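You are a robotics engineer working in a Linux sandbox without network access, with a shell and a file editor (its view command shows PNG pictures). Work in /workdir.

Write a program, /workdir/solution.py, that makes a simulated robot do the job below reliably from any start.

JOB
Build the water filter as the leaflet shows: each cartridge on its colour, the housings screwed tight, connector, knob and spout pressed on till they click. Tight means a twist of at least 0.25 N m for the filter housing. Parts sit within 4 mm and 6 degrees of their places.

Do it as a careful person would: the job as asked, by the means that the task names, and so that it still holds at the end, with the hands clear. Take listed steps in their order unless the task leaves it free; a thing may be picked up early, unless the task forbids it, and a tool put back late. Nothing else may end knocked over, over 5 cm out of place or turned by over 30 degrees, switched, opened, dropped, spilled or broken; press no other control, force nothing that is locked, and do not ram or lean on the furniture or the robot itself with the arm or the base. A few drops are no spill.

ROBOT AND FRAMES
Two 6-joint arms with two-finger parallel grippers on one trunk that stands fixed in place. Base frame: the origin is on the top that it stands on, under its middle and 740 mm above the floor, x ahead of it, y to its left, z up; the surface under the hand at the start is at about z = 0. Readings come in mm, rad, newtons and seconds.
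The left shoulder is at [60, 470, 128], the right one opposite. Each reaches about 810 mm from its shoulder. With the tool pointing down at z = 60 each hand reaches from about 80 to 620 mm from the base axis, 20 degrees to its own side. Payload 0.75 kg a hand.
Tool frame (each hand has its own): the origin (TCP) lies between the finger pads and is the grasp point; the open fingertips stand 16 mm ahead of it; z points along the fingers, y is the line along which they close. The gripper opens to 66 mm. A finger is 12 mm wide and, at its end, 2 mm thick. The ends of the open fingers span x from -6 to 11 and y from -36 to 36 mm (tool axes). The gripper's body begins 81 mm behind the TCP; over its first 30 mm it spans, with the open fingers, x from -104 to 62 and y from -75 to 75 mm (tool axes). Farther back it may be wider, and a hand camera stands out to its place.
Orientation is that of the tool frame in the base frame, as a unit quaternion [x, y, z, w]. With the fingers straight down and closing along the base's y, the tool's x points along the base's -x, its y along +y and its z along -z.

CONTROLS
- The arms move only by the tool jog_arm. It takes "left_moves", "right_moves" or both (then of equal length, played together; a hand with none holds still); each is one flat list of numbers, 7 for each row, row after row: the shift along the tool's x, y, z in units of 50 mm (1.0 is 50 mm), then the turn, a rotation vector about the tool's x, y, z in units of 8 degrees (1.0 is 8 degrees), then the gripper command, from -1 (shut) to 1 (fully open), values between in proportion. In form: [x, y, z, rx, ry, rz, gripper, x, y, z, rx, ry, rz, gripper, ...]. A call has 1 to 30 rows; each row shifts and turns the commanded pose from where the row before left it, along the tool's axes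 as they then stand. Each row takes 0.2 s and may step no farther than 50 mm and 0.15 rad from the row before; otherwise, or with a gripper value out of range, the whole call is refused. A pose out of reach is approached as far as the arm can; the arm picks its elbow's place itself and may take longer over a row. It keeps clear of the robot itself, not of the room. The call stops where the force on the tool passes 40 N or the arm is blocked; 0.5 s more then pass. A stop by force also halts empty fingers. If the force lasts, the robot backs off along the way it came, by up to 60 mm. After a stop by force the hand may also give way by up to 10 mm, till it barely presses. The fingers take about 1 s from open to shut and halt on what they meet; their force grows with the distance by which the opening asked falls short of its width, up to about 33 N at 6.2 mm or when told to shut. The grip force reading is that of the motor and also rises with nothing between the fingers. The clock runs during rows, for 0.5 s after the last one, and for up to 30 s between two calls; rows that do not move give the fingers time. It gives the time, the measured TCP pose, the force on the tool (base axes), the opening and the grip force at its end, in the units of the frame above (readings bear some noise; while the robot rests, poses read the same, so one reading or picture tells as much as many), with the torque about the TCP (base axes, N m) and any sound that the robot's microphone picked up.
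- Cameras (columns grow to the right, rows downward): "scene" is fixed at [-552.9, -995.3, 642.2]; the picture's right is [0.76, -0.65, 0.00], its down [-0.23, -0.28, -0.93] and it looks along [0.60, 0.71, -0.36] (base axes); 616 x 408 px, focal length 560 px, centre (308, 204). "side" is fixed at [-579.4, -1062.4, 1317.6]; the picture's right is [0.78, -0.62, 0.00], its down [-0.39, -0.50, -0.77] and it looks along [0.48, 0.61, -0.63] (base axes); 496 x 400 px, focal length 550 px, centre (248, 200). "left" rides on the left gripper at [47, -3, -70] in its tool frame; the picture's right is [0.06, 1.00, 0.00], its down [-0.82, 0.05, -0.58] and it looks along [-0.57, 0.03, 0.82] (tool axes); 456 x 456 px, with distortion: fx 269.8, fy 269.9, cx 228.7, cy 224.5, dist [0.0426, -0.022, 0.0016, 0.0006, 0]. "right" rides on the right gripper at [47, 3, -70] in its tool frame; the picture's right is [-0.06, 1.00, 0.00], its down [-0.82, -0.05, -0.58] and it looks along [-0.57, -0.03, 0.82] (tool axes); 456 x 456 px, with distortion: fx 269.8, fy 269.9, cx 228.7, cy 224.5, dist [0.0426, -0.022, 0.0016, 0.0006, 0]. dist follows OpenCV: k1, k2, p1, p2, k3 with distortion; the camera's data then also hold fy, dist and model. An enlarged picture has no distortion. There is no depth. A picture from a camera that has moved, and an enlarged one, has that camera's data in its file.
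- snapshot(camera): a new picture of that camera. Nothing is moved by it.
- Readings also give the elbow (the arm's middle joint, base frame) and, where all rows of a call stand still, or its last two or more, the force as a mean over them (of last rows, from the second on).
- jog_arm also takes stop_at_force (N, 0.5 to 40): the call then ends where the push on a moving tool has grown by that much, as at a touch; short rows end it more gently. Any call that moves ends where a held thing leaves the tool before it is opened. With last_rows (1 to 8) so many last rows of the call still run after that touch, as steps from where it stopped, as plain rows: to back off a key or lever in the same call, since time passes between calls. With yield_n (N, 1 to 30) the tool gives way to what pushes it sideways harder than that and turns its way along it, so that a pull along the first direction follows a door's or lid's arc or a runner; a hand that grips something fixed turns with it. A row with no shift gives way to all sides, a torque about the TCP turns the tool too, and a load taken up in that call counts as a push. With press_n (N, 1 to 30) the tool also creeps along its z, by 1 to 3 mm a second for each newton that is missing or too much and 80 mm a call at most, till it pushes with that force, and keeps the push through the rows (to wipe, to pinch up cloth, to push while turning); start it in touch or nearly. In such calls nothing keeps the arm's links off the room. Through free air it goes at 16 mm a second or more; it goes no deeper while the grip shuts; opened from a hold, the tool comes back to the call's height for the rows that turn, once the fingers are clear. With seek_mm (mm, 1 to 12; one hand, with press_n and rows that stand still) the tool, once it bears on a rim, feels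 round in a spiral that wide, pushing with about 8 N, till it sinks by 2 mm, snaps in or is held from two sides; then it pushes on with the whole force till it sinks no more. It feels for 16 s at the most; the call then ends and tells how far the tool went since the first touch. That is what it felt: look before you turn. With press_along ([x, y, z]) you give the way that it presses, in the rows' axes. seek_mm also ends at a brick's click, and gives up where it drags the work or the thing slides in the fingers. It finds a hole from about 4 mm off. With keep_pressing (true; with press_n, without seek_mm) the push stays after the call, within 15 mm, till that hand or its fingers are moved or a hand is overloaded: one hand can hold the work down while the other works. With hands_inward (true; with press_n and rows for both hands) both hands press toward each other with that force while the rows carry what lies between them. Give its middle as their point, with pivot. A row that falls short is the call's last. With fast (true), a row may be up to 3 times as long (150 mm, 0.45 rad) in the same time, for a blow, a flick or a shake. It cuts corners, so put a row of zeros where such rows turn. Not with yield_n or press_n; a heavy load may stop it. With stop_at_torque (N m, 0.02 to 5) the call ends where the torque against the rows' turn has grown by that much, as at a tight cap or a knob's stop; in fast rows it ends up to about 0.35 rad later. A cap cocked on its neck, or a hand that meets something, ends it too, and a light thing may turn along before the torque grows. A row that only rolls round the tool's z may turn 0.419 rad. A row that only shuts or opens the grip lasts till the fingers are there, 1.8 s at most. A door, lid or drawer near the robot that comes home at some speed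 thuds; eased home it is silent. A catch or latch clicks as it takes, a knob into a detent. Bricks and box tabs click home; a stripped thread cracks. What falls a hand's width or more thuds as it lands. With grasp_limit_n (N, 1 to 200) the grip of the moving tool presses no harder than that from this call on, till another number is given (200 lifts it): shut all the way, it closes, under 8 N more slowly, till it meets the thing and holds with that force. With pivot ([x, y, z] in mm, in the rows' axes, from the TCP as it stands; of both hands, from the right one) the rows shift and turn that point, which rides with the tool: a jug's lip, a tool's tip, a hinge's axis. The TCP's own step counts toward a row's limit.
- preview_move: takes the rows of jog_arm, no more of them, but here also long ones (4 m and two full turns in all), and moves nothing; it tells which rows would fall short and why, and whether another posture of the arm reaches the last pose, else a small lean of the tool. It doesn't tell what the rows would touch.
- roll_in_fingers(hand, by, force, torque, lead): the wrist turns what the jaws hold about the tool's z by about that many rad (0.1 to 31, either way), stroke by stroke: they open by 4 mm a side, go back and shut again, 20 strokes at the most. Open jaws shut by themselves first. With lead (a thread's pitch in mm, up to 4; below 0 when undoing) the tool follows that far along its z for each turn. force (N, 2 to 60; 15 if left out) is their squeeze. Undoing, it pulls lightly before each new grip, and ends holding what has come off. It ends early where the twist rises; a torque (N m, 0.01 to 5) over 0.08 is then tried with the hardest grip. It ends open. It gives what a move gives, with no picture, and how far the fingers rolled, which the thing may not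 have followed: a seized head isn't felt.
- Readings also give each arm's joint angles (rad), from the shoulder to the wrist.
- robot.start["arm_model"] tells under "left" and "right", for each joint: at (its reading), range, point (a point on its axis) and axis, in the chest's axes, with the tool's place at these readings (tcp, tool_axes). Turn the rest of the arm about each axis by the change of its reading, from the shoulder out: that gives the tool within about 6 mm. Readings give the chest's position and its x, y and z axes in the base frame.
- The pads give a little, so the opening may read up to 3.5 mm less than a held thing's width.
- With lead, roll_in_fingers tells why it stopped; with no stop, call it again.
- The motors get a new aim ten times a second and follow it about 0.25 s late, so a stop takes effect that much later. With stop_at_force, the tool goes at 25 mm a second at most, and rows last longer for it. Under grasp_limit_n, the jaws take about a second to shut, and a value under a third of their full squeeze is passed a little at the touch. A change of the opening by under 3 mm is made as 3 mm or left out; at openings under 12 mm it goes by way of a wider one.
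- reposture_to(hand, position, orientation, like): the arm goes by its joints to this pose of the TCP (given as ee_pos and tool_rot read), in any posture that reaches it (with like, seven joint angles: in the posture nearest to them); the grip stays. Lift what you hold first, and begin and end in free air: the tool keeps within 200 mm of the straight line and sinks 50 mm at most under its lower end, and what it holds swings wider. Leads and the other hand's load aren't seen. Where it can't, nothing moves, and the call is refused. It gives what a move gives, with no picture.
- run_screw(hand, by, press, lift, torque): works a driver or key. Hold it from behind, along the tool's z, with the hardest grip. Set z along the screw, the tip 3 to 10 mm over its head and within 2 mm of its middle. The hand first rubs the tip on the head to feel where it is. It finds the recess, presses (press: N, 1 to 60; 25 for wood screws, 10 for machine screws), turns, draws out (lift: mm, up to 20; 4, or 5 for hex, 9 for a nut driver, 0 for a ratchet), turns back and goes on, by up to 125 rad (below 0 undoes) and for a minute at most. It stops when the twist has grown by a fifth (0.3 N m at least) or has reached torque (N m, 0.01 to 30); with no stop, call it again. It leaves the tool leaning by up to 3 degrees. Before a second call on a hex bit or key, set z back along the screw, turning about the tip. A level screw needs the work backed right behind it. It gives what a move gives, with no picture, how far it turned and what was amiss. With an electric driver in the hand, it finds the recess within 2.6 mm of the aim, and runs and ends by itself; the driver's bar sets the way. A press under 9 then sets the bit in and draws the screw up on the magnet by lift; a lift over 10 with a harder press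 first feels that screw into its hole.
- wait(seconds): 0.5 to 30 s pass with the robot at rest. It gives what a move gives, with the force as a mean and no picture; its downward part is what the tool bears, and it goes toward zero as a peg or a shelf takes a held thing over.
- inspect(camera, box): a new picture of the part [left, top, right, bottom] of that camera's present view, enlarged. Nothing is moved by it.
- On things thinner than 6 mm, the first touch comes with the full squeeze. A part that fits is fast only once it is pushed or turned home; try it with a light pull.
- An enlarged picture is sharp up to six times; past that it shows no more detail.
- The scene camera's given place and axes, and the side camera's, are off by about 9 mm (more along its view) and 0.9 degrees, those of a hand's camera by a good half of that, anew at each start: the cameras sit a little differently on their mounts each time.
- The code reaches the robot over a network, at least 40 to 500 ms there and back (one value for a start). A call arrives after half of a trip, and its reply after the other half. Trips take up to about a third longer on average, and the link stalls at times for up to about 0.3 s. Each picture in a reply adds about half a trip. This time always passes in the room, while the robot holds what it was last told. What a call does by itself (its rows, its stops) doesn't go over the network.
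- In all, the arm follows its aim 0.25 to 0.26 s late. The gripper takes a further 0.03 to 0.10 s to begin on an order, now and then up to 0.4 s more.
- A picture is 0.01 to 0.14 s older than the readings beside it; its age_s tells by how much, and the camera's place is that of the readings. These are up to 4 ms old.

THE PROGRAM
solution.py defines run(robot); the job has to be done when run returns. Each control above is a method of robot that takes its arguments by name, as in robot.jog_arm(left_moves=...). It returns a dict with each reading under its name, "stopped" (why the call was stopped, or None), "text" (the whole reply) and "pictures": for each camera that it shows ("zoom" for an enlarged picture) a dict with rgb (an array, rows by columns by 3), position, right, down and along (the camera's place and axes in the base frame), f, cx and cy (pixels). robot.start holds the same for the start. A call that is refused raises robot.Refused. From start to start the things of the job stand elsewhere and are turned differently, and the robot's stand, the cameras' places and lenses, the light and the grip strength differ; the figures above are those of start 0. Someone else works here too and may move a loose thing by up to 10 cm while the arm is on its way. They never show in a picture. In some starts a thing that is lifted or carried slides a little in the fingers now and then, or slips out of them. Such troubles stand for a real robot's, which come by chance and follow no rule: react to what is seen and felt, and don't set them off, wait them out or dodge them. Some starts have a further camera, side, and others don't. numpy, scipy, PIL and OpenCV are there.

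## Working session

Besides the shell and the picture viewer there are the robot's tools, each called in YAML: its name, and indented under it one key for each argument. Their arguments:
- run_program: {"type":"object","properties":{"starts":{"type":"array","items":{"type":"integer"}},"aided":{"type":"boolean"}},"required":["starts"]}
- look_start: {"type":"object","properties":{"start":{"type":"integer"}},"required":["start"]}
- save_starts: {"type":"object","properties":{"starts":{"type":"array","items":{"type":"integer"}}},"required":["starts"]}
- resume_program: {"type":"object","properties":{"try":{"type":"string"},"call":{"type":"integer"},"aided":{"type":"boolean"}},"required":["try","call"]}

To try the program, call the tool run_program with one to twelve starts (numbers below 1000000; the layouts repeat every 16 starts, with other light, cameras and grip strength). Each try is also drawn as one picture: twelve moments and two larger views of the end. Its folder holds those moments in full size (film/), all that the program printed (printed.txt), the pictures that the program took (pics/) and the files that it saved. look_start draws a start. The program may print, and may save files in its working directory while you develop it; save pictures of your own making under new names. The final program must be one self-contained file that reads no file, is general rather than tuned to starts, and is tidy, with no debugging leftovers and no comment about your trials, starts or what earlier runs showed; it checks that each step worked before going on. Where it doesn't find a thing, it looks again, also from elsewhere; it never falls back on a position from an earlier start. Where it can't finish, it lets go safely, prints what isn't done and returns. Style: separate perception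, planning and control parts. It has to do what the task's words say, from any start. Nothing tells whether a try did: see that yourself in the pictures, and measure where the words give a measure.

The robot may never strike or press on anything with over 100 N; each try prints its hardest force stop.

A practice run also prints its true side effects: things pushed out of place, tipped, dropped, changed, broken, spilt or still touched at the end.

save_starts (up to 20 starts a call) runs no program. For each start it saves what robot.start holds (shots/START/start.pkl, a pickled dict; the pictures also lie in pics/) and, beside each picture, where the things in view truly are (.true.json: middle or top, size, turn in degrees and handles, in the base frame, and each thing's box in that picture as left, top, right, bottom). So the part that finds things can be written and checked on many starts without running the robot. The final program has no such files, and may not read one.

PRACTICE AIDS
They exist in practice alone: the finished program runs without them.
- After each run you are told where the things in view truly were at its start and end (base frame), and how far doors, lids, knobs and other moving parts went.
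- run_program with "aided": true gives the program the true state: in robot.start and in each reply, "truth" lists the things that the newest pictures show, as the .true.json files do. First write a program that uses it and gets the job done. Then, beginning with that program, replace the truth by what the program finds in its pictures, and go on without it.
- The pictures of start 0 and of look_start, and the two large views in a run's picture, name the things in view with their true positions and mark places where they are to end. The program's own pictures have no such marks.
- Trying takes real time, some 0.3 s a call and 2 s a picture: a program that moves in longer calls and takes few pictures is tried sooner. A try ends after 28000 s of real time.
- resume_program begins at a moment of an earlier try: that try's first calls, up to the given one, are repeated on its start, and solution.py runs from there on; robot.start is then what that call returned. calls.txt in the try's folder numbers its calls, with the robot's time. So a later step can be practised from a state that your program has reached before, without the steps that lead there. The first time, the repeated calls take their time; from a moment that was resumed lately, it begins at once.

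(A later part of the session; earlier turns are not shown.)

```bash
cd /workdir; cat src/j_job.py
```

```text
# ======================================================================
# Control: the job
# ======================================================================

ATTEMPTS = 10
RING_TILT = 8 * DEG
# A part that is a little off its seat slides in under this push (N), and doesn't yet slip in the fingers.
PROBE = 14.0
TIGHT, WRIST_TRAVEL = 0.4, 2.8
# Where to try a seat: along the camera's line of sight, where it is least sure, and across it.
SEARCH_OFFSETS = [(0, 0), (1.7, 0), (-1.7, 0), (0, 1.3), (0, -1.3), (3.4, 0), (-3.4, 0)]


@dataclass
class Progress:
    """How far the present step has got, and what has gone wrong in it."""
    failures: list = field(default_factory=list)
    last_seen: np.ndarray = None
    is_placed: bool = False
    misplaced: Thing = None
    presses: int = 0
    screwed: float = 0.0


class Job:
    """Takes the parts to their places, one step of the leaflet after the other."""

    def __init__(self, robot):
        self.cell = Workcell(robot)
        self.scene = self.cell.scene
        self.arm = self.cell.arms[0]
        self.progress = Progress()

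    def do(self, step):
        self.progress = Progress()
        self.persist(self.fit, step)
        if step.kind is HOUSING:
            self.persist(self.tighten, step)

    def persist(self, action, step):
        """Repeat the action, setting things right after each trouble, till it says that it is done."""
        for _ in range(ATTEMPTS):
            try:
                if action(step):
                    return
            except Trouble as trouble:
                print(f"{step.kind.name}: {trouble}")
                self.recover()
        raise Trouble(f"the {step.kind.name} didn't get into its place")

    def fit(self, step):
        if not self.progress.is_placed:
            self.bring(step)
        return self.progress.is_placed and (step.clicks or self.check(step))

    def bring(self, step):
        """Take a part for the step to the base, or else to a place from which that can be done."""
        progress, scene = self.progress, self.scene
        if not scene.of_kind(step.kind) or progress.last_seen is not None:
            progress.misplaced = self.cell.search(step.kind, progress.last_seen)
            progress.last_seen = None
        things = [progress.misplaced] if progress.misplaced in scene.things else scene.of_kind(step.kind)
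        if not things:
            raise Trouble("there is none to be seen")
        transfer = plan_step(self.cell.linkages, scene, step, things, progress.failures)
        if not np.isfinite(transfer.cost):
            self.doubt(things[0], "no hand can take it from there to its place")
        progress.failures.append(transfer)
        self.pick(transfer)
        if transfer.table_pose is not None:
            self.set_down(transfer.table_pose)
            progress.failures.pop()
            return
        for onward in transfer.passes:
            self.pass_on(onward)
        self.insert(step)

    def approach(self, transfer):
        """Bring the open fingers around the thing, correcting by what the camera sees on the way."""
        arm = self.arm = self.cell.arm_of(transfer.linkage)
        thing, grip = transfer.thing, transfer.grip
        planned = thing.pose = thing.pose @ transfer.turn
        arm.jaws = jaw_opening(grip)
        self.cell.go(arm, arm.linkage.readings_for(planned @ grip.tool @ shift(z=-STANDOFF)))
        if not track(self.scene, thing, arm.view(), False):
            self.doubt(thing, "it has gone from its place")
        moved = difference(thing.pose @ grip.tool, planned @ grip.tool)
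        if np.linalg.norm(moved[:3]) > 22 or np.linalg.norm(moved[3:]) > 20 * DEG:
            self.progress.failures.clear()
            raise Trouble("it isn't where it was")
        stroke = Stroke(arm, (thing.pose @ grip.tool)[:3, 2], thing.pose @ grip.tool, PADS)
        if stroke.run_to(38, 16, within=2.5):
            if not track(self.scene, thing, arm.view(thing.middle, 1.5 * thing.kind.size + 20), True):
                stroke.back_out(STANDOFF)
                self.doubt(thing, "it can't be made out from close by")
            stroke.goal = thing.pose @ grip.tool
            stroke.run_to(0, 7, 8, within=1.2)
        if stroke.push > 4:
            stroke.relax(2)
        if stroke.left > min(0.6 * grip.width, 8):
            stroke.back_out(STANDOFF)
            raise Trouble("the fingers met something on their way")
        return stroke

    def doubt(self, thing, reason):
        """Give up the attempt, and have the thing looked for anew."""
        self.scene.things.remove(thing)
        self.progress.last_seen = thing.middle
        self.progress.failures.clear()
        raise Trouble(reason)

    def grasp(self, transfer):
        thing, grip = transfer.thing, transfer.grip
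        stroke = self.approach(transfer)
        arm = self.arm
        held = inverse(arm.tool) @ thing.pose
        arm.set_jaws(0)
        if abs(arm.opening + 0.8 - grip.width) > min(4.5, 0.45 * grip.width):
            arm.set_jaws(jaw_opening(grip))
            stroke.back_out(STANDOFF)
            raise Trouble("the fingers didn't close on it")
        self.scene.things.remove(thing)
        arm.load = Load(thing.kind, grip, shift(y=-(held @ grip.tool)[1, 3]) @ held)

    def pick(self, transfer):
        self.grasp(transfer)
        arm = self.arm
        if not Stroke(arm, UP, shift(z=LIFT) @ arm.tool, arm.load.pose[:3, 3]).leave(7):
            raise Trouble("it doesn't come free")

    def pass_on(self, onward):
        """Hold the load out, and take it with the other hand."""
        giver, scene = self.arm, self.scene
        joints, transfer = plan_meeting(self.cell.linkages, giver.linkage, giver.load, onward, scene.obstacles())
        self.cell.go(giver, joints)
        for last_try in (False, False, True):
            track_load(scene, giver.view(), giver.load)
            transfer.thing = Thing(giver.load.kind, giver.tool @ giver.load.pose)
            scene.things.append(transfer.thing)
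            try:
                self.grasp(transfer)
                break
            except Trouble:
                scene.things = [thing for thing in scene.things if thing is not transfer.thing]
                self.arm, self.progress.last_seen = giver, None
                giver.set_jaws(0)
                if last_try:
                    raise
        self.let_go(giver)

    def hover(self, part_pose, heights):
        """Carry the part over a pose, which it gives back turned as suits the hand."""
        arm, obstacles = self.arm, self.scene.obstacles()
        part_pose = best_turn(arm.linkage, arm.load, part_pose, obstacles, heights[-1])
        self.cell.go(arm, highest_hover(arm.linkage, part_pose @ inverse(arm.load.pose), heights, arm.balls(), obstacles))
        return part_pose

    def let_go(self, arm, stroke=None):
        """Take the push off, open the fingers and draw them back."""
        grip, arm.load = arm.load.grip, None
        if stroke and stroke.push > 3:
            stroke.relax(2)
        arm.set_jaws(jaw_opening(grip))
        withdraw(arm, STANDOFF)

    def set_down(self, table_pose):
        arm, load = self.arm, self.arm.load
        table_pose = self.hover(table_pose, [LIFT])
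        track_load(self.scene, arm.view(), load)
        table_pose = aligned(load.kind, table_pose, arm.tool @ load.pose)
        stroke = Stroke(arm, -UP, table_pose @ inverse(load.pose), carry(load.pose, load.kind.middle))
        stroke.run_to(7, 10)
        stroke.run_to(-9, 2.5, 6, is_guided=True)
        self.scene.things.append(Thing(load.kind, table_pose))
        self.let_go(arm, stroke)

    def sight(self, step, is_close):
        """See how the base stands and how the part sits in the fingers; False if the base isn't where it was."""
        arm, scene = self.arm, self.scene
        seat = carry(scene.base.pose @ step.pose(step.mouth), [0, 0, 10])
        view = arm.view(seat, 110 if step.kind in (KNOB, CONNECTOR, SPOUT) else 150) if is_close else arm.view()
        sees_base = track_base(scene, view, arm.load, seat if is_close else None)
        # The hand that holds the spout sees little of its foot and its arch.
        if not (step.kind is SPOUT and (sees_base or is_close) and self.witness(step)):
            track_load(scene, view, arm.load)
        return sees_base

    def witness(self, step):
        """See with the other hand how the spout stands over its seat; False if that can't be seen."""
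        arm, scene = self.arm, self.scene
        seat = carry(scene.base.pose @ step.pose(step.mouth), [0, 0, -10])
        views = self.cell.witness_views(arm, np.vstack([seat, carry(arm.tool @ arm.load.pose, SPOUT_LANDMARKS)]))
        return bool(views) and witness_load(scene, views, arm.tool, arm.load, seat)

    def seat_goal(self, step, offset=(0, 0)):
        """The pose of the tool that has the part where it is to be let go."""
        arm, load = self.arm, self.arm.load
        seat = aligned(step.kind, self.scene.base.pose @ step.pose(step.let_go), arm.tool @ load.pose)
        across = unit(arm.tool[:3, 1] * [1, 1, 0])
        seat[:3, 3] += offset[0] * np.cross(across, UP) + offset[1] * across
        if step.kind is RING:
            wall = load.grip.tool[1, 3]
            seat = seat @ shift(y=wall + 0.8 * np.sign(wall)) @ about(0, np.sign(wall) * RING_TILT) @ shift(y=-wall)
        return seat @ inverse(load.pose)

    def insert(self, step):
        arm, scene = self.arm, self.scene
        depth, free = step.mouth - step.let_go, step.clear - step.let_go
        heights = [free + more for more in (70, 45) if sees_seat(arm.linkage, step, arm.load.grip, step.clear + more)]
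        for has_looked_about in (False, True):
            self.hover(scene.base.pose @ step.pose(step.let_go), heights + [free + HOVER])
            if self.sight(step, False) or has_looked_about:
                break
            self.cell.find_base()
        stroke = Stroke(arm, -scene.base.pose[:3, 2], self.seat_goal(step), arm.load.pose[:3, 3])
        if step.kind is HOUSING and not (stroke.run_to(free + 6, 14, within=1.5) and stroke.run_to(depth + 25, 12, 9)):
            stroke.back_out(free + HOVER)
            raise Trouble("it doesn't pass over the cartridge")
        for offset in SEARCH_OFFSETS:
            stroke.run_to(depth + (16 if step.kind is RING else 10), 14, within=1.5)
            self.sight(step, True)
            stroke.goal, stroke.point = self.seat_goal(step, offset), arm.load.pose[:3, 3]
            if self.enter(step, stroke):
                self.progress.is_placed = True
                scene.mount(step, step.rest)
                return self.let_go(arm, stroke)
            arm.load.was_pushed = True
            stroke.back_out(max(depth + 18, stroke.left + 10))
        stroke.back_out(free + HOVER)
        raise Trouble("it doesn't go into its place")

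    def enter(self, step, stroke):
        """Lead the part from just over its seat to where it is let go; False if it sticks on the way."""
        arm, depth = self.arm, step.mouth - step.let_go
        if step.kind is RING:
            stroke.run_to(7, 2.5, 7, within=0.6)
            stroke.run_to(0, 2, 6, within=0.6)
            return stroke.left < 3
        arm.has_clicked = False
        try:
            stroke.run_to(depth + 3, 2.5, 7, within=0.7)
            stroke.run_to(depth - 3, 2, 4)
            if stroke.run_to(max(0.4 * depth, 2.5), 2.5, min(step.push, PROBE), is_guided=True):
                stroke.press(step.push)
        except Trouble:
            if not arm.has_clicked:
                raise
        # A housing has much play on its collar, and how high it is in the fingers is hard to see.
        return arm.has_clicked if step.clicks else stroke.left < (20 if step.kind is HOUSING else 3.5)

    def look_at_seat(self, step, height):
        """Where the part is, in the frame of its seat at that height; None if it isn't to be seen about there."""
        scene, kind = self.scene, step.kind
        middle, size = carry(scene.base.pose @ step.pose(height), kind.middle), 1.3 * kind.size + 70
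        for look in range(3):
            scene.mount(step, height)
            views = self.cell.views_around(middle, look, size)[-1:] if look else [self.arm.view(middle, size)]
            for view in views:
                track_base(scene, view, None, None if look else middle)
            scene.mount(step, None)
            offset = seated_pose(scene, step, views, height)
            if is_seated(offset) or (look and offset is not None):
                break
        return offset

    def check(self, step):
        """Look whether the part sits in its place. If not, help it in, or note where it is to be taken anew."""
        progress, scene = self.progress, self.scene
        offset = self.look_at_seat(step, step.rest)
        seat = scene.base.pose @ step.pose(step.rest)
        if is_seated(offset):
            progress.misplaced = None
        elif step.kind is RING and hangs_on_collar(offset) and progress.presses < 3:
            progress.presses += 1
            self.press_ring(step, offset)
            return False
        elif offset is not None:
            progress.misplaced = Thing(step.kind, seat @ offset)
            scene.things.append(progress.misplaced)
        else:
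            progress.misplaced = self.cell.search(step.kind, seat[:3, 3])
            if not progress.misplaced:
                print(f"The {step.kind.name} can't be made out in its place, but it is nowhere else.")
        progress.is_placed = progress.misplaced is None
        scene.mount(step, step.rest if progress.is_placed else None)
        return progress.is_placed

    def come_from_above(self, tools, opening):
        """Hover with open fingers over the best of these poses on the base. Gives that pose, and the stroke to it."""
        scene = self.scene
        linkage, tool = plan_from_above(self.cell.linkages, scene.base.pose @ tools, opening, scene.obstacles())
        arm = self.arm = self.cell.arm_of(linkage)
        place = inverse(scene.base.pose) @ tool
        arm.jaws = opening
        self.cell.go(arm, highest_hover(linkage, tool, [70, 45], arm.balls(), scene.obstacles()))
        if not track_base(scene, arm.view(), None):
            self.cell.find_base()
            raise Trouble("the base isn't where it was")
        return place, Stroke(arm, -scene.base.pose[:3, 2], scene.base.pose @ place, np.zeros(3))

    def press_ring(self, step, offset):
        """Wipe a ring that hangs askew down its collar, with a fingertip on its high side."""
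        scene = self.scene
        high_side = step.pose(step.home) @ about(2, np.arctan2(-offset[1, 2], -offset[0, 2]))
        place, stroke = self.come_from_above(high_side @ about(2, np.array([90, -90]) * DEG) @ PRESSING_GRIP.tool,
                                             PRESSING_GRIP.width)
        stroke.run_to(32, 12, within=1.5)
        mouth = carry(scene.base.pose, (*step.at, COLLAR_TOP))
        track_base(scene, self.arm.view(mouth, 150), None, mouth)
        stroke.goal = scene.base.pose @ shift(*-2 * high_side[:3, 0]) @ place
        stroke.run_to(24, 3, 6, within=0.6)
        stroke.run_to(1, 2, 5)
        if stroke.left > 3:
            stroke.goal = scene.base.pose @ shift(*high_side[:3, 0]) @ place
            for _ in range(3):
                stroke.step(0)
            stroke.run_to(1, 2, 9)
        stroke.back_out(STANDOFF)

    def tighten(self, step):
        """Take the housing from above and screw it down till it is tight."""
        _, stroke = self.come_from_above(step.pose(step.rest) @ AZIMUTHS @ SCREWING_GRIP.tool, FULL_OPENING)
        if not (stroke.run_to(33, 12, within=1.5) and stroke.run_to(0, 8, 8, within=0.8)):
            raise Trouble("the fingers don't get around it")
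        is_tight = self.screw()
        self.arm.roll(0.0, 0.4)
        withdraw(self.arm, 60)
        if is_tight and self.progress.screwed < THREAD_LENGTH - 2.5:
            is_tight = is_seated(self.look_at_seat(step, step.home))
        self.scene.mount(step, step.home if is_tight else step.rest)
        return is_tight

    def screw(self):
        """Turn the housing stroke by stroke: briskly down its thread, slowly where it may get tight. Ends open."""
        arm = self.arm
        for _ in range(6):
            arm.roll(-WRIST_TRAVEL, 0.4)
            arm.set_jaws(0)
            if abs(arm.opening - SCREWING_GRIP.width) > 5:
                raise Trouble("the fingers didn't close on it")
            is_tight = False
            while arm.aim[5] < WRIST_TRAVEL - 0.01 and not is_tight:
                start, brisk = arm.aim[5], THREAD_LENGTH - 2.0 - self.progress.screwed
                span = min(WRIST_TRAVEL - start, np.clip(brisk, 1.4, 2.8))
                is_tight = arm.twist(start + span, 0.3 if brisk >= span else 0.05, TIGHT)
                self.progress.screwed += arm.aim[5] - start
                if not is_tight:
                    arm.nudge(np.zeros(3), -UP * THREAD_PITCH * span / (2 * np.pi))
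            arm.set_jaws(FULL_OPENING)
            if is_tight:
                arm.renew_aim(arm.joints)
                return True
        return False

    def recover(self):
        """Get the hand into free air, and what it still holds onto the table."""
        arm = self.arm
        for _ in range(3):
            try:
                if arm.load and not arm.is_holding:
                    arm.load, self.progress.last_seen = None, carry(arm.tool, PADS)
                if not arm.load:
                    arm.set_jaws(arm.jaws or min(arm.opening + 20, FULL_OPENING))
                if min(clearances(arm.linkage, arm.joints, arm.balls(), self.scene.obstacles())) < 25:
                    Stroke(arm, UP, shift(z=LIFT) @ arm.tool, PADS).leave(7)
                if arm.load:
                    self.set_down(plan_put_away(arm.linkage, arm.load, arm.tool, self.scene.obstacles()))
                return
            except Trouble as trouble:
                print(trouble)

    def finish(self):
        """Let go of what is still held, and take the hands out of the way."""
        if self.arm.load:
            self.recover()
        for arm in sorted(self.cell.arms, key=lambda arm: arm is not self.arm):
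            try:
                self.cell.park(arm)
            except Trouble as trouble:
                print(trouble)


def run(robot):
    job, to_do = Job(robot), list(STEPS)
    try:
        job.cell.survey()
        while to_do:
            job.do(to_do[0])
            to_do.pop(0)
    except Trouble as trouble:
        print(f"Given up: {trouble}.")
    job.finish()
    print("Not done: " + ", ".join(step.kind.name for step in to_do) if to_do else "The filter is built.")
```

```bash
cd /workdir; cat src/c_part_models.py src/d_fitting.py
```

```text
# ======================================================================
# Models: the things on the table
# ======================================================================

WHITE, TABLE, BLACK, GLASS = (190, 190, 190), (105, 105, 105), (28, 28, 28), (112, 122, 132)
GREEN, YELLOW, BLUE = (45, 125, 55), (175, 130, 15), (25, 65, 150)
RED, WOOD, PAPER = (165, 55, 35), (145, 108, 60), (165, 160, 140)
# These look lighter or darker than what is behind them, as the light falls.
CHROME, IVORY = CHANGEFUL = (150, 150, 150), (190, 190, 188)
ANY_COLOUR = (np.nan,) * 3


@dataclass(frozen=True, eq=False)
class Rest:
    """A way to lie on the table, and the height at which the thing then is widest."""
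    pose: np.ndarray
    level: float
    has_heading: bool = True
    is_on_table: bool = True


@dataclass(frozen=True, eq=False)
class Grip:
    """A pose of the tool in a part's frame, and how much it is to be avoided."""
    tool: np.ndarray
    width: float
    cost: float


@dataclass(frozen=True, eq=False)
class Kind:
    """A kind of thing. Parts have their axis along z, and the end that goes in first at the origin."""
    name: str
    shape: list
    hull: list
    rests: list
    grips: list = ()
    is_round: bool = True

    @property
    def middle(self):
        return np.mean([s.frame[:3, 3] for s in self.hull], 0)

    @property
    def size(self):
        return 2 * max(np.linalg.norm(s.frame[:3, 3] - self.middle) + np.hypot(s.half[:2].max(), s.half[2])
                       for s in self.hull)


def standing(level, z=0.0, has_heading=False):
    return Rest(shift(z=z), level, has_heading, z == 0)


def lying(radius, length):
    return Rest(shift(z=radius) @ about(1, np.pi / 2) @ shift(z=-length / 2), radius)


def upside_down(length, level):
    return Rest(shift(z=length) @ about(1, np.pi), level, False)


def grips(point, pad, width, costs, flip_cost=0.0, azimuth=0.0):
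    """Grips that put the point between the pads, `pad` mm ahead of the TCP.

    `costs` lists the slopes (deg) at which the fingers point down the part's axis. The camera is
    on the lower side of the hand, or on the upper side in the flipped grips.
    """
    return [Grip(about(2, azimuth * DEG) @ shift(*point) @ about(1, (90 + slope) * DEG) @ about(2, flip)
                 @ shift(-3, 0, -pad), width, cost + extra)
            for slope, cost in costs.items() for flip, extra in ((0, 0), (np.pi, flip_cost))
            if extra is not None and not (flip and slope == 90)]


SLAB_TOP, COLLAR_TOP = 34.1, 50.1
COLLARS = {YELLOW: (-105, 0), BLACK: (-20, 0), BLUE: (65, 0)}
INLET, OUTLET, VALVE = (-167, 0), (162, 22), (135, -24)


def base_shape():
    solids = [block([-188.5, -48.5, 2], [188.5, 48.5, 32.2], WHITE), block([-186, -46, 2], [186, 46, SLAB_TOP], WHITE)]
    for z in (7.2, SLAB_TOP - 5.7):
        corners = lattice([-184.3, 184.3], [-44.3, 44.3], z)[[0, 1, 3, 2]]
        solids += [rod(5.7, corners[k], corners[k - 1], WHITE) for k in range(4)]
    for colour, at in COLLARS.items():
        shaded = tuple(np.array(colour) * 0.3 + 40)
        solids += [tube(23, SLAB_TOP, COLLAR_TOP, WHITE, 19.6, at), tube(6, SLAB_TOP, 55.7, colour, 0, at),
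                   tube(19.7, SLAB_TOP, COLLAR_TOP - 0.02, shaded, 19.59, at, rims=False),
                   tube(19.6, SLAB_TOP, SLAB_TOP + 0.5, shaded, 0, at, rims=False),
                   block([at[0] - 33, -50.3, 8], [at[0] + 33, -48, 26.5], colour)]
    return solids + [tube(10.9, SLAB_TOP, 49.8, GREEN, 6.2, INLET), tube(6.2, SLAB_TOP, 49, GREEN, 0, INLET, rims=False),
                     tube(5.3, SLAB_TOP, 49.01, BLACK, 0, INLET),
                     tube(10.8, SLAB_TOP, 53, CHROME, 0, OUTLET), tube(5.4, SLAB_TOP, 53.01, CHROME, 0, OUTLET),
                     tube(9.8, SLAB_TOP, 39.8, BLACK, 0, VALVE), tube(4.1, 39.8, 52.3, CHROME, 0, VALVE)]


def spout_shape():
    bend = [(34 * (1 - np.cos(a)), 0, 120 + 34 * np.sin(a)) for a in np.linspace(0, 163 * DEG, 9)]
    line = [(0, 0, 43)] + bend
    return [tube(5, 0, 17, CHROME), tube(9, 17, 43, CHROME)] + [rod(5, a, b, CHROME) for a, b in zip(line, line[1:])]


def cartridge(name, colour):
    shape = [tube(18, 0, 6.5, WHITE), tube(17.8, 6.5, 89.8, colour), tube(18, 89.8, 95.3, WHITE, 6.9),
             tube(6.9, 89.8, 90.3, BLACK, rims=False)]
    costs = {90: 0, 75: 0.2, 60: 0.5, 45: 0.9, 30: 1.5}
    return Kind(name, shape, [tube(18, 0, 95.3, colour)], [standing(94), lying(18, 95.3)],
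                grips((0, 0, 76), 8, 36, costs, 1.5))


BASE = Kind("filter base", base_shape(),
            [block([-190, -50, 0], [190, 50, SLAB_TOP], WHITE)]
            + [tube(r, SLAB_TOP, z, WHITE, 0, at) for r, z, at in [(11, 50, INLET), (11, 53, OUTLET), (10, 52, VALVE)]
               + [(23, COLLAR_TOP, at) for at in COLLARS.values()] + [(6, 56, at) for at in COLLARS.values()]],
            [standing(40, has_heading=True)], is_round=False)

RING_SHAPE = [tube(29.6, 0.05, 4.8, RED, 24.2)]
RING = Kind("sealing ring", RING_SHAPE, RING_SHAPE, [standing(4), standing(18, z=14)],
            [grip for wall in (26.85, -26.85) for pad, extra in ((12, 0), (15.6, 2)) for grip in
             grips((0, wall, 2.5), pad, 5.3, {90: extra, 75: extra + 0.5, 60: extra + 1.2, 45: extra + 2.5}, 1.5)])

# The fingertips on a ring that lies round its collar.
PRESSING_GRIP = Grip(shift(z=4.8 + FINGERTIP) @ about(1, np.pi) @ shift(x=-4), 52, 0)

CARTRIDGES = {YELLOW: cartridge("sediment cartridge", YELLOW), BLACK: cartridge("carbon cartridge", BLACK),
              BLUE: cartridge("mineral cartridge", BLUE)}

HOUSING_SHAPE = [tube(28.7, 0, 12.2, WHITE, 27), tube(27, 12.2, 82.2, GLASS, rims=False), tube(28.1, 82.2, 100, WHITE),
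                 tube(26.2, 100, 102, WHITE)]
HOUSING = Kind("filter housing", HOUSING_SHAPE, [tube(28.5, 0, 102, WHITE)],
               [lying(28.3, 102), standing(100), upside_down(102, 100)],
               grips((0, 0, 66), 3, 54, {60: 0.8, 50: 0.3, 40: 0}, 1.2)
               + grips((0, 0, 66), 3, 54, {30: 0, 20: 0.2, 10: 0.5, 0: 0.8, -45: 1})
               + grips((0, 0, 56), 11, 54, {20: 2.5, 0: 2.5, -20: 2.5})
               + grips((0, 0, 90), 3, 56, {90: 0, 75: 0.3}))
SCREWING_GRIP = Grip(shift(z=91) @ about(1, np.pi), 56, 0)
THREAD_PITCH, THREAD_LENGTH = 3.0, 6 * np.pi

KNOB = Kind("flow knob", [tube(14.3, 0, 18.7, BLACK)], [tube(14.3, 0, 21, BLACK)], [standing(12), lying(14.3, 21)],
            grips((0, 0, 12), 8, 28, {90: 0, 75: 0.4, 60: 1, 45: 2}, 1.0))

CONNECTOR_SHAPE = [tube(4.1, 0, 0.8, IVORY), tube(5, 0.8, 14, IVORY), tube(9.4, 14, 30, GREEN), tube(7.5, 30, 32, GREEN),
                   tube(4.6, 32, 37, IVORY), *cone((5.8, 4.6), 37, 43, IVORY), *cone((5.8, 4.1), 43, 49.5, IVORY),
                   tube(4.0, 49.5, 50, IVORY)]
CONNECTOR = Kind("hose connector", CONNECTOR_SHAPE,
                 [tube(5, 0, 14, WHITE), tube(9.4, 14, 32, GREEN), tube(5, 32, 50, WHITE)], [lying(9.4, 50), standing(30)],
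                 grips((0, 0, 26.5), 11, 19, {90: 0, 75: 0.1, 60: 0.6, 50: 0.2, 40: 0, 30: 0.2, 20: 0.8, 0: 0})
                 + [Grip(shift(z=25) @ about(1, np.pi / 2) @ about(2, side * np.pi / 2) @ shift(-4, 0, -11), 50, 1.5)
                    for side in (1, -1)])

SPOUT = Kind("filter spout", spout_shape(), spout_shape(),
             [Rest(shift(-20, side * -80, 10.5) @ about(0, side * -92 * DEG), 7) for side in (1, -1)],
             grips((0, 0, 126), 3, 10, {90: 0, 75: 0.3, 105: 0.4, 60: 0.8}, None)
             + grips((-34, 0, 154), 9, 10, {90: 0.5, 75: 0.5, 60: 0.6}, 0.0, 180)
             + grips((-58, 0, 144), 9, 10, {45: 1, 30: 1, 15: 1}, 0.0, 180)
             + [grip for azimuth in range(-120, 121, 30) for grip in
                grips((0, 0, 64), 9, 10, {45: 1.8, 30: 1.5}, 0.5, azimuth)]
             + [grip for azimuth in (90, -90) for grip in
                grips((0, 0, 32), 11, 18, {40: 1.5, 30: 1.5, 15: 1.5, 0: 1.5}, 0.5, azimuth)], is_round=False)
SPOUT_LANDMARKS = np.array([[0, 0, 0], [0, 0, 30], [0, 0, 80], [34, 0, 154], [66, 0, 130]], float)

BOARD_SHAPE = [block([-35, -125, 0], [35, 125, 5], WOOD)] + [block([x - 2, -125, 5], [x + 2, 125, 14], WOOD)
                                                             for x in (-12, 12)]
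BOARD = Kind("ribbed board", BOARD_SHAPE, BOARD_SHAPE, [standing(8, has_heading=True)], is_round=False)

HOLDER_HULL = [block([-35, -75, 0], [35, 75, 25], WOOD)]
HOLDER = Kind("spout holder", HOLDER_HULL + [tube(5.5, 24, 25.01, BLACK, at=(0, -40))], HOLDER_HULL,
              [standing(24, has_heading=True)], is_round=False)
SPOUT_IN_HOLDER = shift(0, 45, 4)

LEAFLET_SHAPE = placed([block([-210, 0, 0], [210, 2, 297], PAPER)], about(0, -28 * DEG))
LEAFLET = Kind("leaflet", LEAFLET_SHAPE, LEAFLET_SHAPE + [block([-210, 0.54 * z, 0], [210, 192, z], PAPER)
                                                          for z in (65, 130, 195, 262)], [], is_round=False)
# What a leaning leaflet covers of the table, as seen from the front.
LEAFLET_FOOT = Kind("foot of a leaflet", [block([-210, 0, 0], [210, 90, 1], PAPER)],
                    [block([-210, 0, 0], [210, 25, 1], PAPER)], [standing(0, has_heading=True)], is_round=False)


@dataclass(frozen=True, eq=False)
class Step:
    """Where a part goes on the base, and how hard it is pushed there (N).

    The heights are the part's when it is home, when it is let go, when it meets the mouth of its
    seat and when it is clear of all that stands there.
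    """
    kind: Kind
    at: tuple
    home: float
    let_go: float
    mouth: float
    clear: float
    push: float = 7.0
    clicks: bool = False
    yaw: float = 0.0

    @property
    def rest(self):
        """The height at which the part comes to rest when it is let go."""
        return self.let_go if self.kind is HOUSING else self.home

    def pose(self, height):
        return flat(*self.at, self.yaw, height)


# The leaflet's order. The middle collar comes first, while there is most room beside it.
COLOURS = (BLACK, YELLOW, BLUE)
STEPS = ([Step(RING, COLLARS[colour], SLAB_TOP, 54.2, 56.0, 56.0) for colour in COLOURS]
         + [Step(CARTRIDGES[colour], COLLARS[colour], SLAB_TOP, SLAB_TOP, 55.7, 55.7, 9) for colour in COLOURS]
         + [Step(HOUSING, COLLARS[colour], 39.0, 48.0, COLLAR_TOP, 129.5) for colour in COLOURS]
         + [Step(KNOB, VALVE, 40.0, 40.0, 52.3, 52.3, 32, True), Step(CONNECTOR, INLET, 36.0, 36.0, 50.0, 50.0, 32, True),
            Step(SPOUT, OUTLET, 36.0, 36.0, 53.0, 53.0, 24, True, -90 * DEG)])


def hand_hull(opening=40.0):
    """Solids around a hand, for the other one to keep off."""
    tips, roots = opening / 2 + 15, opening / 2 + 26
    return [block([-14, -tips, -20], [19, tips, FINGERTIP], BLACK), block([-24, -roots, -67], [28, roots, -20], BLACK),
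            block([-24, -79, -95], [28, 79, -67], BLACK), block([28, -16, -95], [66, 16, -63], BLACK),
            block([-117, -28, -140], [-24, 28, -88], BLACK), tube(48, -235, -85, BLACK)]


# The pole between the arms, and what the arms stand on.
FURNITURE = [tube(48, 0, 60, BLACK), tube(40, 60, 135, BLACK), rod(24, (0, 0, 100), (-160, 0, 570), BLACK)] + [
    tube(radius, low, high, BLACK, at=shoulder[:2])
    for shoulder in SHOULDERS.values() for radius, low, high in ((110, 0, 25), (80, 25, 90), (55, 90, 170))]
# The robot keeps its hands out of these, going by its readings.
GUARDED = [tube(120, 0, 89, BLACK, at=shoulder[:2]) for shoulder in SHOULDERS.values()]

# ======================================================================
# Perception: fitting shapes to the edges in pictures
# ======================================================================

# How much thicker or thinner than its model a thing may look, which mustn't be taken for a change of distance.
SWELLING = 0.15


def picture_pose(picture):
    u, _, vt = np.linalg.svd(np.c_[picture["right"], picture["down"], picture["along"]])
    return pose(u @ vt, picture["position"])


class View:
    """A picture of a hand camera, with the readings at which it was taken."""

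    def __init__(self, picture, linkage, joints, opening):
        self.linkage, self.joints, self.opening = linkage, joints, opening
        self.focal = np.array([picture["f"], picture.get("fy", picture["f"])])
        self.centre = np.array([picture["cx"], picture["cy"]]) - 0.5
        self.lens = np.array(picture.get("dist", np.zeros(5)))
        self.rgb = np.asarray(picture["rgb"], np.uint8)
        self.size = np.array(self.rgb.shape[1::-1])
        self.image = cv2.GaussianBlur(self.rgb.astype(np.float32), (0, 0), 0.7)
        self.locate()

    def locate(self):
        """Place the camera, and mask the fingers, by the arm's present calibration."""
        self.tool = self.linkage.true_tool(self.joints)
        self.pose = self.tool @ self.linkage.camera_mount()
        self.from_world = inverse(self.pose)
        fingers = np.zeros(self.rgb.shape[:2], np.uint8)
        for side, k in itertools.product((1, -1), range(len(FINGER_SECTIONS) - 1)):
            corners = carry(self.tool, finger_corners(self.opening, side, FINGER_SECTIONS[k:k + 2]))
            cv2.fillConvexPoly(fingers, cv2.convexHull(self.project(corners).round().astype(np.int32)), 1)
        rim = self.focal[0] * (0.012 if self.linkage.calibrated else 0.09)
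        self.clear = cv2.distanceTransform(1 - fingers, cv2.DIST_L2, 3) > rim

    def move(self, correction):
        self.pose = correction @ self.pose
        self.from_world = inverse(self.pose)

    def pixels(self, points):
        """Pixels of points given in the camera's frame."""
        x = points[..., :2] / np.maximum(points[..., 2:], 1.0)
        k1, k2, p1, p2, _ = self.lens
        near = np.clip(x, -1, 1)
        r2, xy = (near ** 2).sum(-1, keepdims=True), near[..., :1] * near[..., 1:]
        x = x * (1 + k1 * r2 + k2 * r2 ** 2) + 2 * xy * [p1, p2] + (r2 + 2 * near ** 2) * [p2, p1]
        return np.clip(x * self.focal + self.centre, -2e4, 2e4)

    def project(self, points):
        return self.pixels(carry(self.from_world, points))

    def shows(self, pixels, border=2):
        inside = ((pixels >= border) & (pixels <= self.size - 1 - border)).all(-1)
        at = np.clip(pixels.round().astype(int), 0, self.size - 1)
        return inside & self.clear[at[..., 1], at[..., 0]]

    def meets_table(self, rays):
        ways = rays @ self.pose[:3, :3].T
        x = self.pose[0, 3] + ways[:, 0] * self.pose[2, 3] / np.maximum(-ways[:, 2], 1e-6)
        return (ways[:, 2] < -0.1) & (x > -70) & (x < 730)

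    def sample(self, pixels, image=None):
        image = self.image if image is None else image
        at = pixels.astype(np.float32)
        return cv2.remap(image, at[..., 0], at[..., 1], cv2.INTER_LINEAR, borderMode=cv2.BORDER_REPLICATE)


def outline(solid, step):
    """Points and tangents along the edges of a solid that is given in the camera's frame."""
    eye, half = -solid.frame[:3, 3] @ solid.frame[:3, :3], solid.half
    points, tangents = [np.zeros((0, 3))], [np.zeros((0, 3))]

    def add_line(a, b):
        n = max(1, int(np.linalg.norm(b - a) / step))
        points.append(a + (b - a) * (np.arange(n)[:, None] + 0.5) / n)
        tangents.append(np.tile(unit(b - a), (n, 1)))

    if not solid.is_round:
        for axis, i, j in itertools.product(range(3), (1, -1), (1, -1)):
            add_line(half * np.roll([-1, i, j], axis), half * np.roll([1, i, j], axis))
    else:
        for radius, z in itertools.product((solid.radius, solid.bore), (-half[2], half[2])):
            if radius and solid.rims:
                points.append(circle(radius, z, max(8, int(2 * np.pi * radius / step))))
                tangents.append(points[-1][:, [1, 0, 2]] * [-1, 1, 0] / radius)
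        away = np.hypot(eye[0], eye[1])
        for side in (1, -1) if away > solid.radius else ():
            a = np.arctan2(eye[1], eye[0]) + side * np.arccos(solid.radius / away)
            foot = solid.radius * np.array([np.cos(a), np.sin(a), 0])
            add_line(foot - half[2] * UP, foot + half[2] * UP)
    return carry(solid.frame, np.vstack(points)), np.vstack(tangents) @ solid.frame[:3, :3].T


@dataclass
class Edges:
    """Edge points that a view should show, with the change of colour along their outward normals."""
    points: np.ndarray
    pixels: np.ndarray
    normals: np.ndarray
    contrast: np.ndarray
    shiny: np.ndarray


def in_front_of(others, rays):
    """Those of the solids (camera frame) that any of the rays may meet."""
    if not others:
        return []
    centres = np.array([s.frame[:3, 3] for s in others])
    sizes = np.array([np.linalg.norm(s.half) for s in others])
    along = np.maximum(centres @ rays.T, 0).max(1)
    return [s for s, met in zip(others, (centres ** 2).sum(1) - along ** 2 < (sizes + 3) ** 2) if met]


def telling_colour(a, b):
    """The mix of channels that tells the colours a from b, even with one of them in shadow."""
    brighter = np.log(np.linalg.norm(a, axis=1, keepdims=True) / np.linalg.norm(b, axis=1, keepdims=True))
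    return unit(a) - unit(b) + unit(unit(a) + unit(b)) * (brighter - np.clip(brighter, -0.3, 0.3))


def expected_edges(view, solids, others, most=260):
    """The visible edges of the solids (base frame) among the others; None if there are too few."""
    solids, others = placed(solids, view.from_world), placed(others, view.from_world)
    span = 2 * max(np.linalg.norm(s.half) for s in solids)
    spacing = [max(min(5 * np.linalg.norm(s.frame[:3, 3]) / view.focal[0], span / 16), span / 120) for s in solids]
    outlines = [outline(s, step) for s, step in zip(solids, spacing)]
    points, tangents = map(np.vstack, zip(*outlines))
    owner = np.repeat(np.arange(len(solids)), [len(p) for p, _ in outlines])
    keep = np.flatnonzero((points[:, 2] > 20) & view.shows(view.pixels(points), 3))
    if len(keep) < 12:
        return None
    keep = keep[::1 + len(keep) // (4 * most)]
    points, tangents, owner = points[keep], tangents[keep], owner[keep]
    depth = np.linalg.norm(points, axis=1)
    across = unit(np.cross(points, tangents)) * depth[:, None] / 1500
    scene = solids + in_front_of(others, unit(points))
    rays = unit(np.vstack([points + across, points - across]))
    hit, which = cast(scene, rays)
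    which[(which < 0) & ~view.meets_table(rays)] = -2
    hit, which = hit.reshape(2, -1), which.reshape(2, -1)
    colours = np.array([ANY_COLOUR if s.colour in CHANGEFUL else s.colour for s in scene] + [ANY_COLOUR, TABLE], float)
    contrast = telling_colour(*colours[which])
    alike = np.linalg.norm(contrast, axis=1) < 0.08
    stands_out = np.abs(np.minimum(hit[0], 1e4) - np.minimum(hit[1], 1e4)) > 8
    own = which == owner
    keep = np.where(own, np.abs(hit - depth) < 5, hit > depth - 0.6).all(0)
    keep &= (own[0] != own[1]) & (stands_out | ~alike)
    if keep.sum() < 10:
        return None
    contrast[alike] = np.nan
    outward = np.where(own[0], -1, 1)[:, None]
    points, tangents, across, contrast = (a[keep] for a in (points, tangents, outward * across, outward * contrast))
    pixels = view.pixels(points)
    normals = unit(view.pixels(points + 0.1 * tangents) - pixels)[:, ::-1] * [-1, 1]
    normals *= np.sign(((view.pixels(points + across) - pixels) * normals).sum(1))[:, None]
    return Edges(points, pixels, normals, unit(contrast), np.isnan(colours[owner[keep], :1]))


def match_edges(view, edges, reach):
    """For each expected edge point: how many pixels off the picture has it, and how clearly."""
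    offsets = np.linspace(-1, 1, 33) * (reach + 1)
    lines = edges.pixels[:, None] + offsets[:, None] * edges.normals[:, None]
    ahead, behind = (view.sample(lines + side * edges.normals[:, None]) for side in (1, -1))
    change = ahead - behind
    unsigned = np.isnan(edges.contrast[:, :1])
    strength = np.where(unsigned, np.linalg.norm(change, axis=2),
                        np.einsum("nkc,nc->nk", change, np.nan_to_num(edges.contrast)))
    peak = view.shows(lines)
    peak[:, 1:-1] &= (strength[:, 1:-1] >= strength[:, :-2]) & (strength[:, 1:-1] > strength[:, 2:])
    clarity = peak * np.clip((strength / ((ahead + behind).mean(2) / 2 + 30) - 0.04) / 0.14, 0, 1)
    # Highlights on chrome are stronger than its outline, so there the outermost clear edge counts.
    farther_out = np.maximum.accumulate(clarity[:, :1:-1], 1)[:, ::-1]
    merit = np.where(edges.shiny, clarity[:, 1:-1] * (1 - 0.8 * farther_out),
                     np.sqrt(np.maximum(peak * strength, 0))[:, 1:-1]) * np.exp(-0.5 * (offsets[1:-1] / reach) ** 2)
    i, j = np.arange(len(merit)), merit.argmax(1) + 1
    a, b, c = strength[i, j - 1], strength[i, j], strength[i, j + 1]
    fraction = 0.5 * np.clip((a - c) / np.minimum(a - 2 * b + c, -1e-6), -1, 1)
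    return offsets[j] + fraction * (offsets[1] - offsets[0]), clarity[i, j]


def edge_slopes(view, edges, centre):
    """Pixels that the edges move for a shift of the shape, a turn about the centre (base axes) and a swelling."""
    moved = view.pixels(edges.points[:, None] + 0.01 * view.from_world[:3, :3].T) - edges.pixels[:, None]
    slopes = np.einsum("nkc,nc->nk", moved, edges.normals) / 0.01
    return np.c_[slopes, np.cross(carry(view.pose, edges.points) - centre, slopes), np.linalg.norm(slopes, axis=1)]


@dataclass
class Fit:
    pose: np.ndarray
    score: float = 0.0
    count: int = 0
    information: np.ndarray = field(default_factory=lambda: np.zeros((6, 6)))
    likeness: float = 0.0

    @property
    def merit(self):
        return self.score * max(self.likeness, 0.0)


def slack(shift_mm, turn_deg, axes=np.eye(3), pivot=(0, 0, 0)):
    """Information matrix of a guess that may be off by so much along and about the axes.

    The turns are about the pivot, which is given from the guess's origin.
    """
    spread = np.r_[np.broadcast_to(shift_mm, 3), np.broadcast_to(turn_deg, 3) * DEG]
    at_pivot = np.eye(6)
    at_pivot[:3, 3:] = np.cross(np.eye(3), pivot).T
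    local = np.kron(np.eye(2), axes.T) @ at_pivot / spread[:, None]
    return local.T @ local


def keep_depth(view, point, frame, spread):
    """Information matrix that keeps a point of the thing in that frame at its distance from the camera."""
    return slack((50, 50, spread), 90, swing(UP, unit(point - view.pose[:3, 3])), point - frame[:3, 3])


def fit_shape(views, solids, guess, prior, others=(), reaches=(7, 4, 2, 1.5)):
    """Move the shape from the guess till its edges lie on those of the views.

    The reaches, in pixels of an unenlarged picture, say how far to search in each round.
    """
    result = Fit(guess)
    for reach in reaches:
        found = []
        for view in views:
            edges = expected_edges(view, placed(solids, result.pose), others)
            if edges is not None:
                scale = max(1.0, view.focal[0] / 350)
                off, clarity = match_edges(view, edges, reach * scale)
                found.append(np.c_[edge_slopes(view, edges, result.pose[:3, 3]) / scale, off / scale, clarity])
        if not found:
            return Fit(guess)
        found = np.vstack(found)
        slopes, off, clarity = found[:, :7], found[:, 7], found[:, 8]
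        pull, step = np.r_[prior @ difference(guess, result.pose), 0], np.zeros(7)
        for width in reach / np.array([1, 1.5, 2, 3]):
            weights = clarity / (1 + ((off - slopes @ step) / width) ** 2) ** 2
            weights *= min(1.0, 150 * len(views) / len(off)) / max(1.0, width) ** 2
            information = (slopes.T * weights) @ slopes
            step = np.linalg.solve(information + block_diag(prior, SWELLING ** -2), (slopes.T * weights) @ off + pull)
        score = np.mean(clarity * (np.abs(off - slopes @ step) < 1))
        result = Fit(nudged(result.pose, step[:6]), score, len(off), information[:6, :6])
    return result
```

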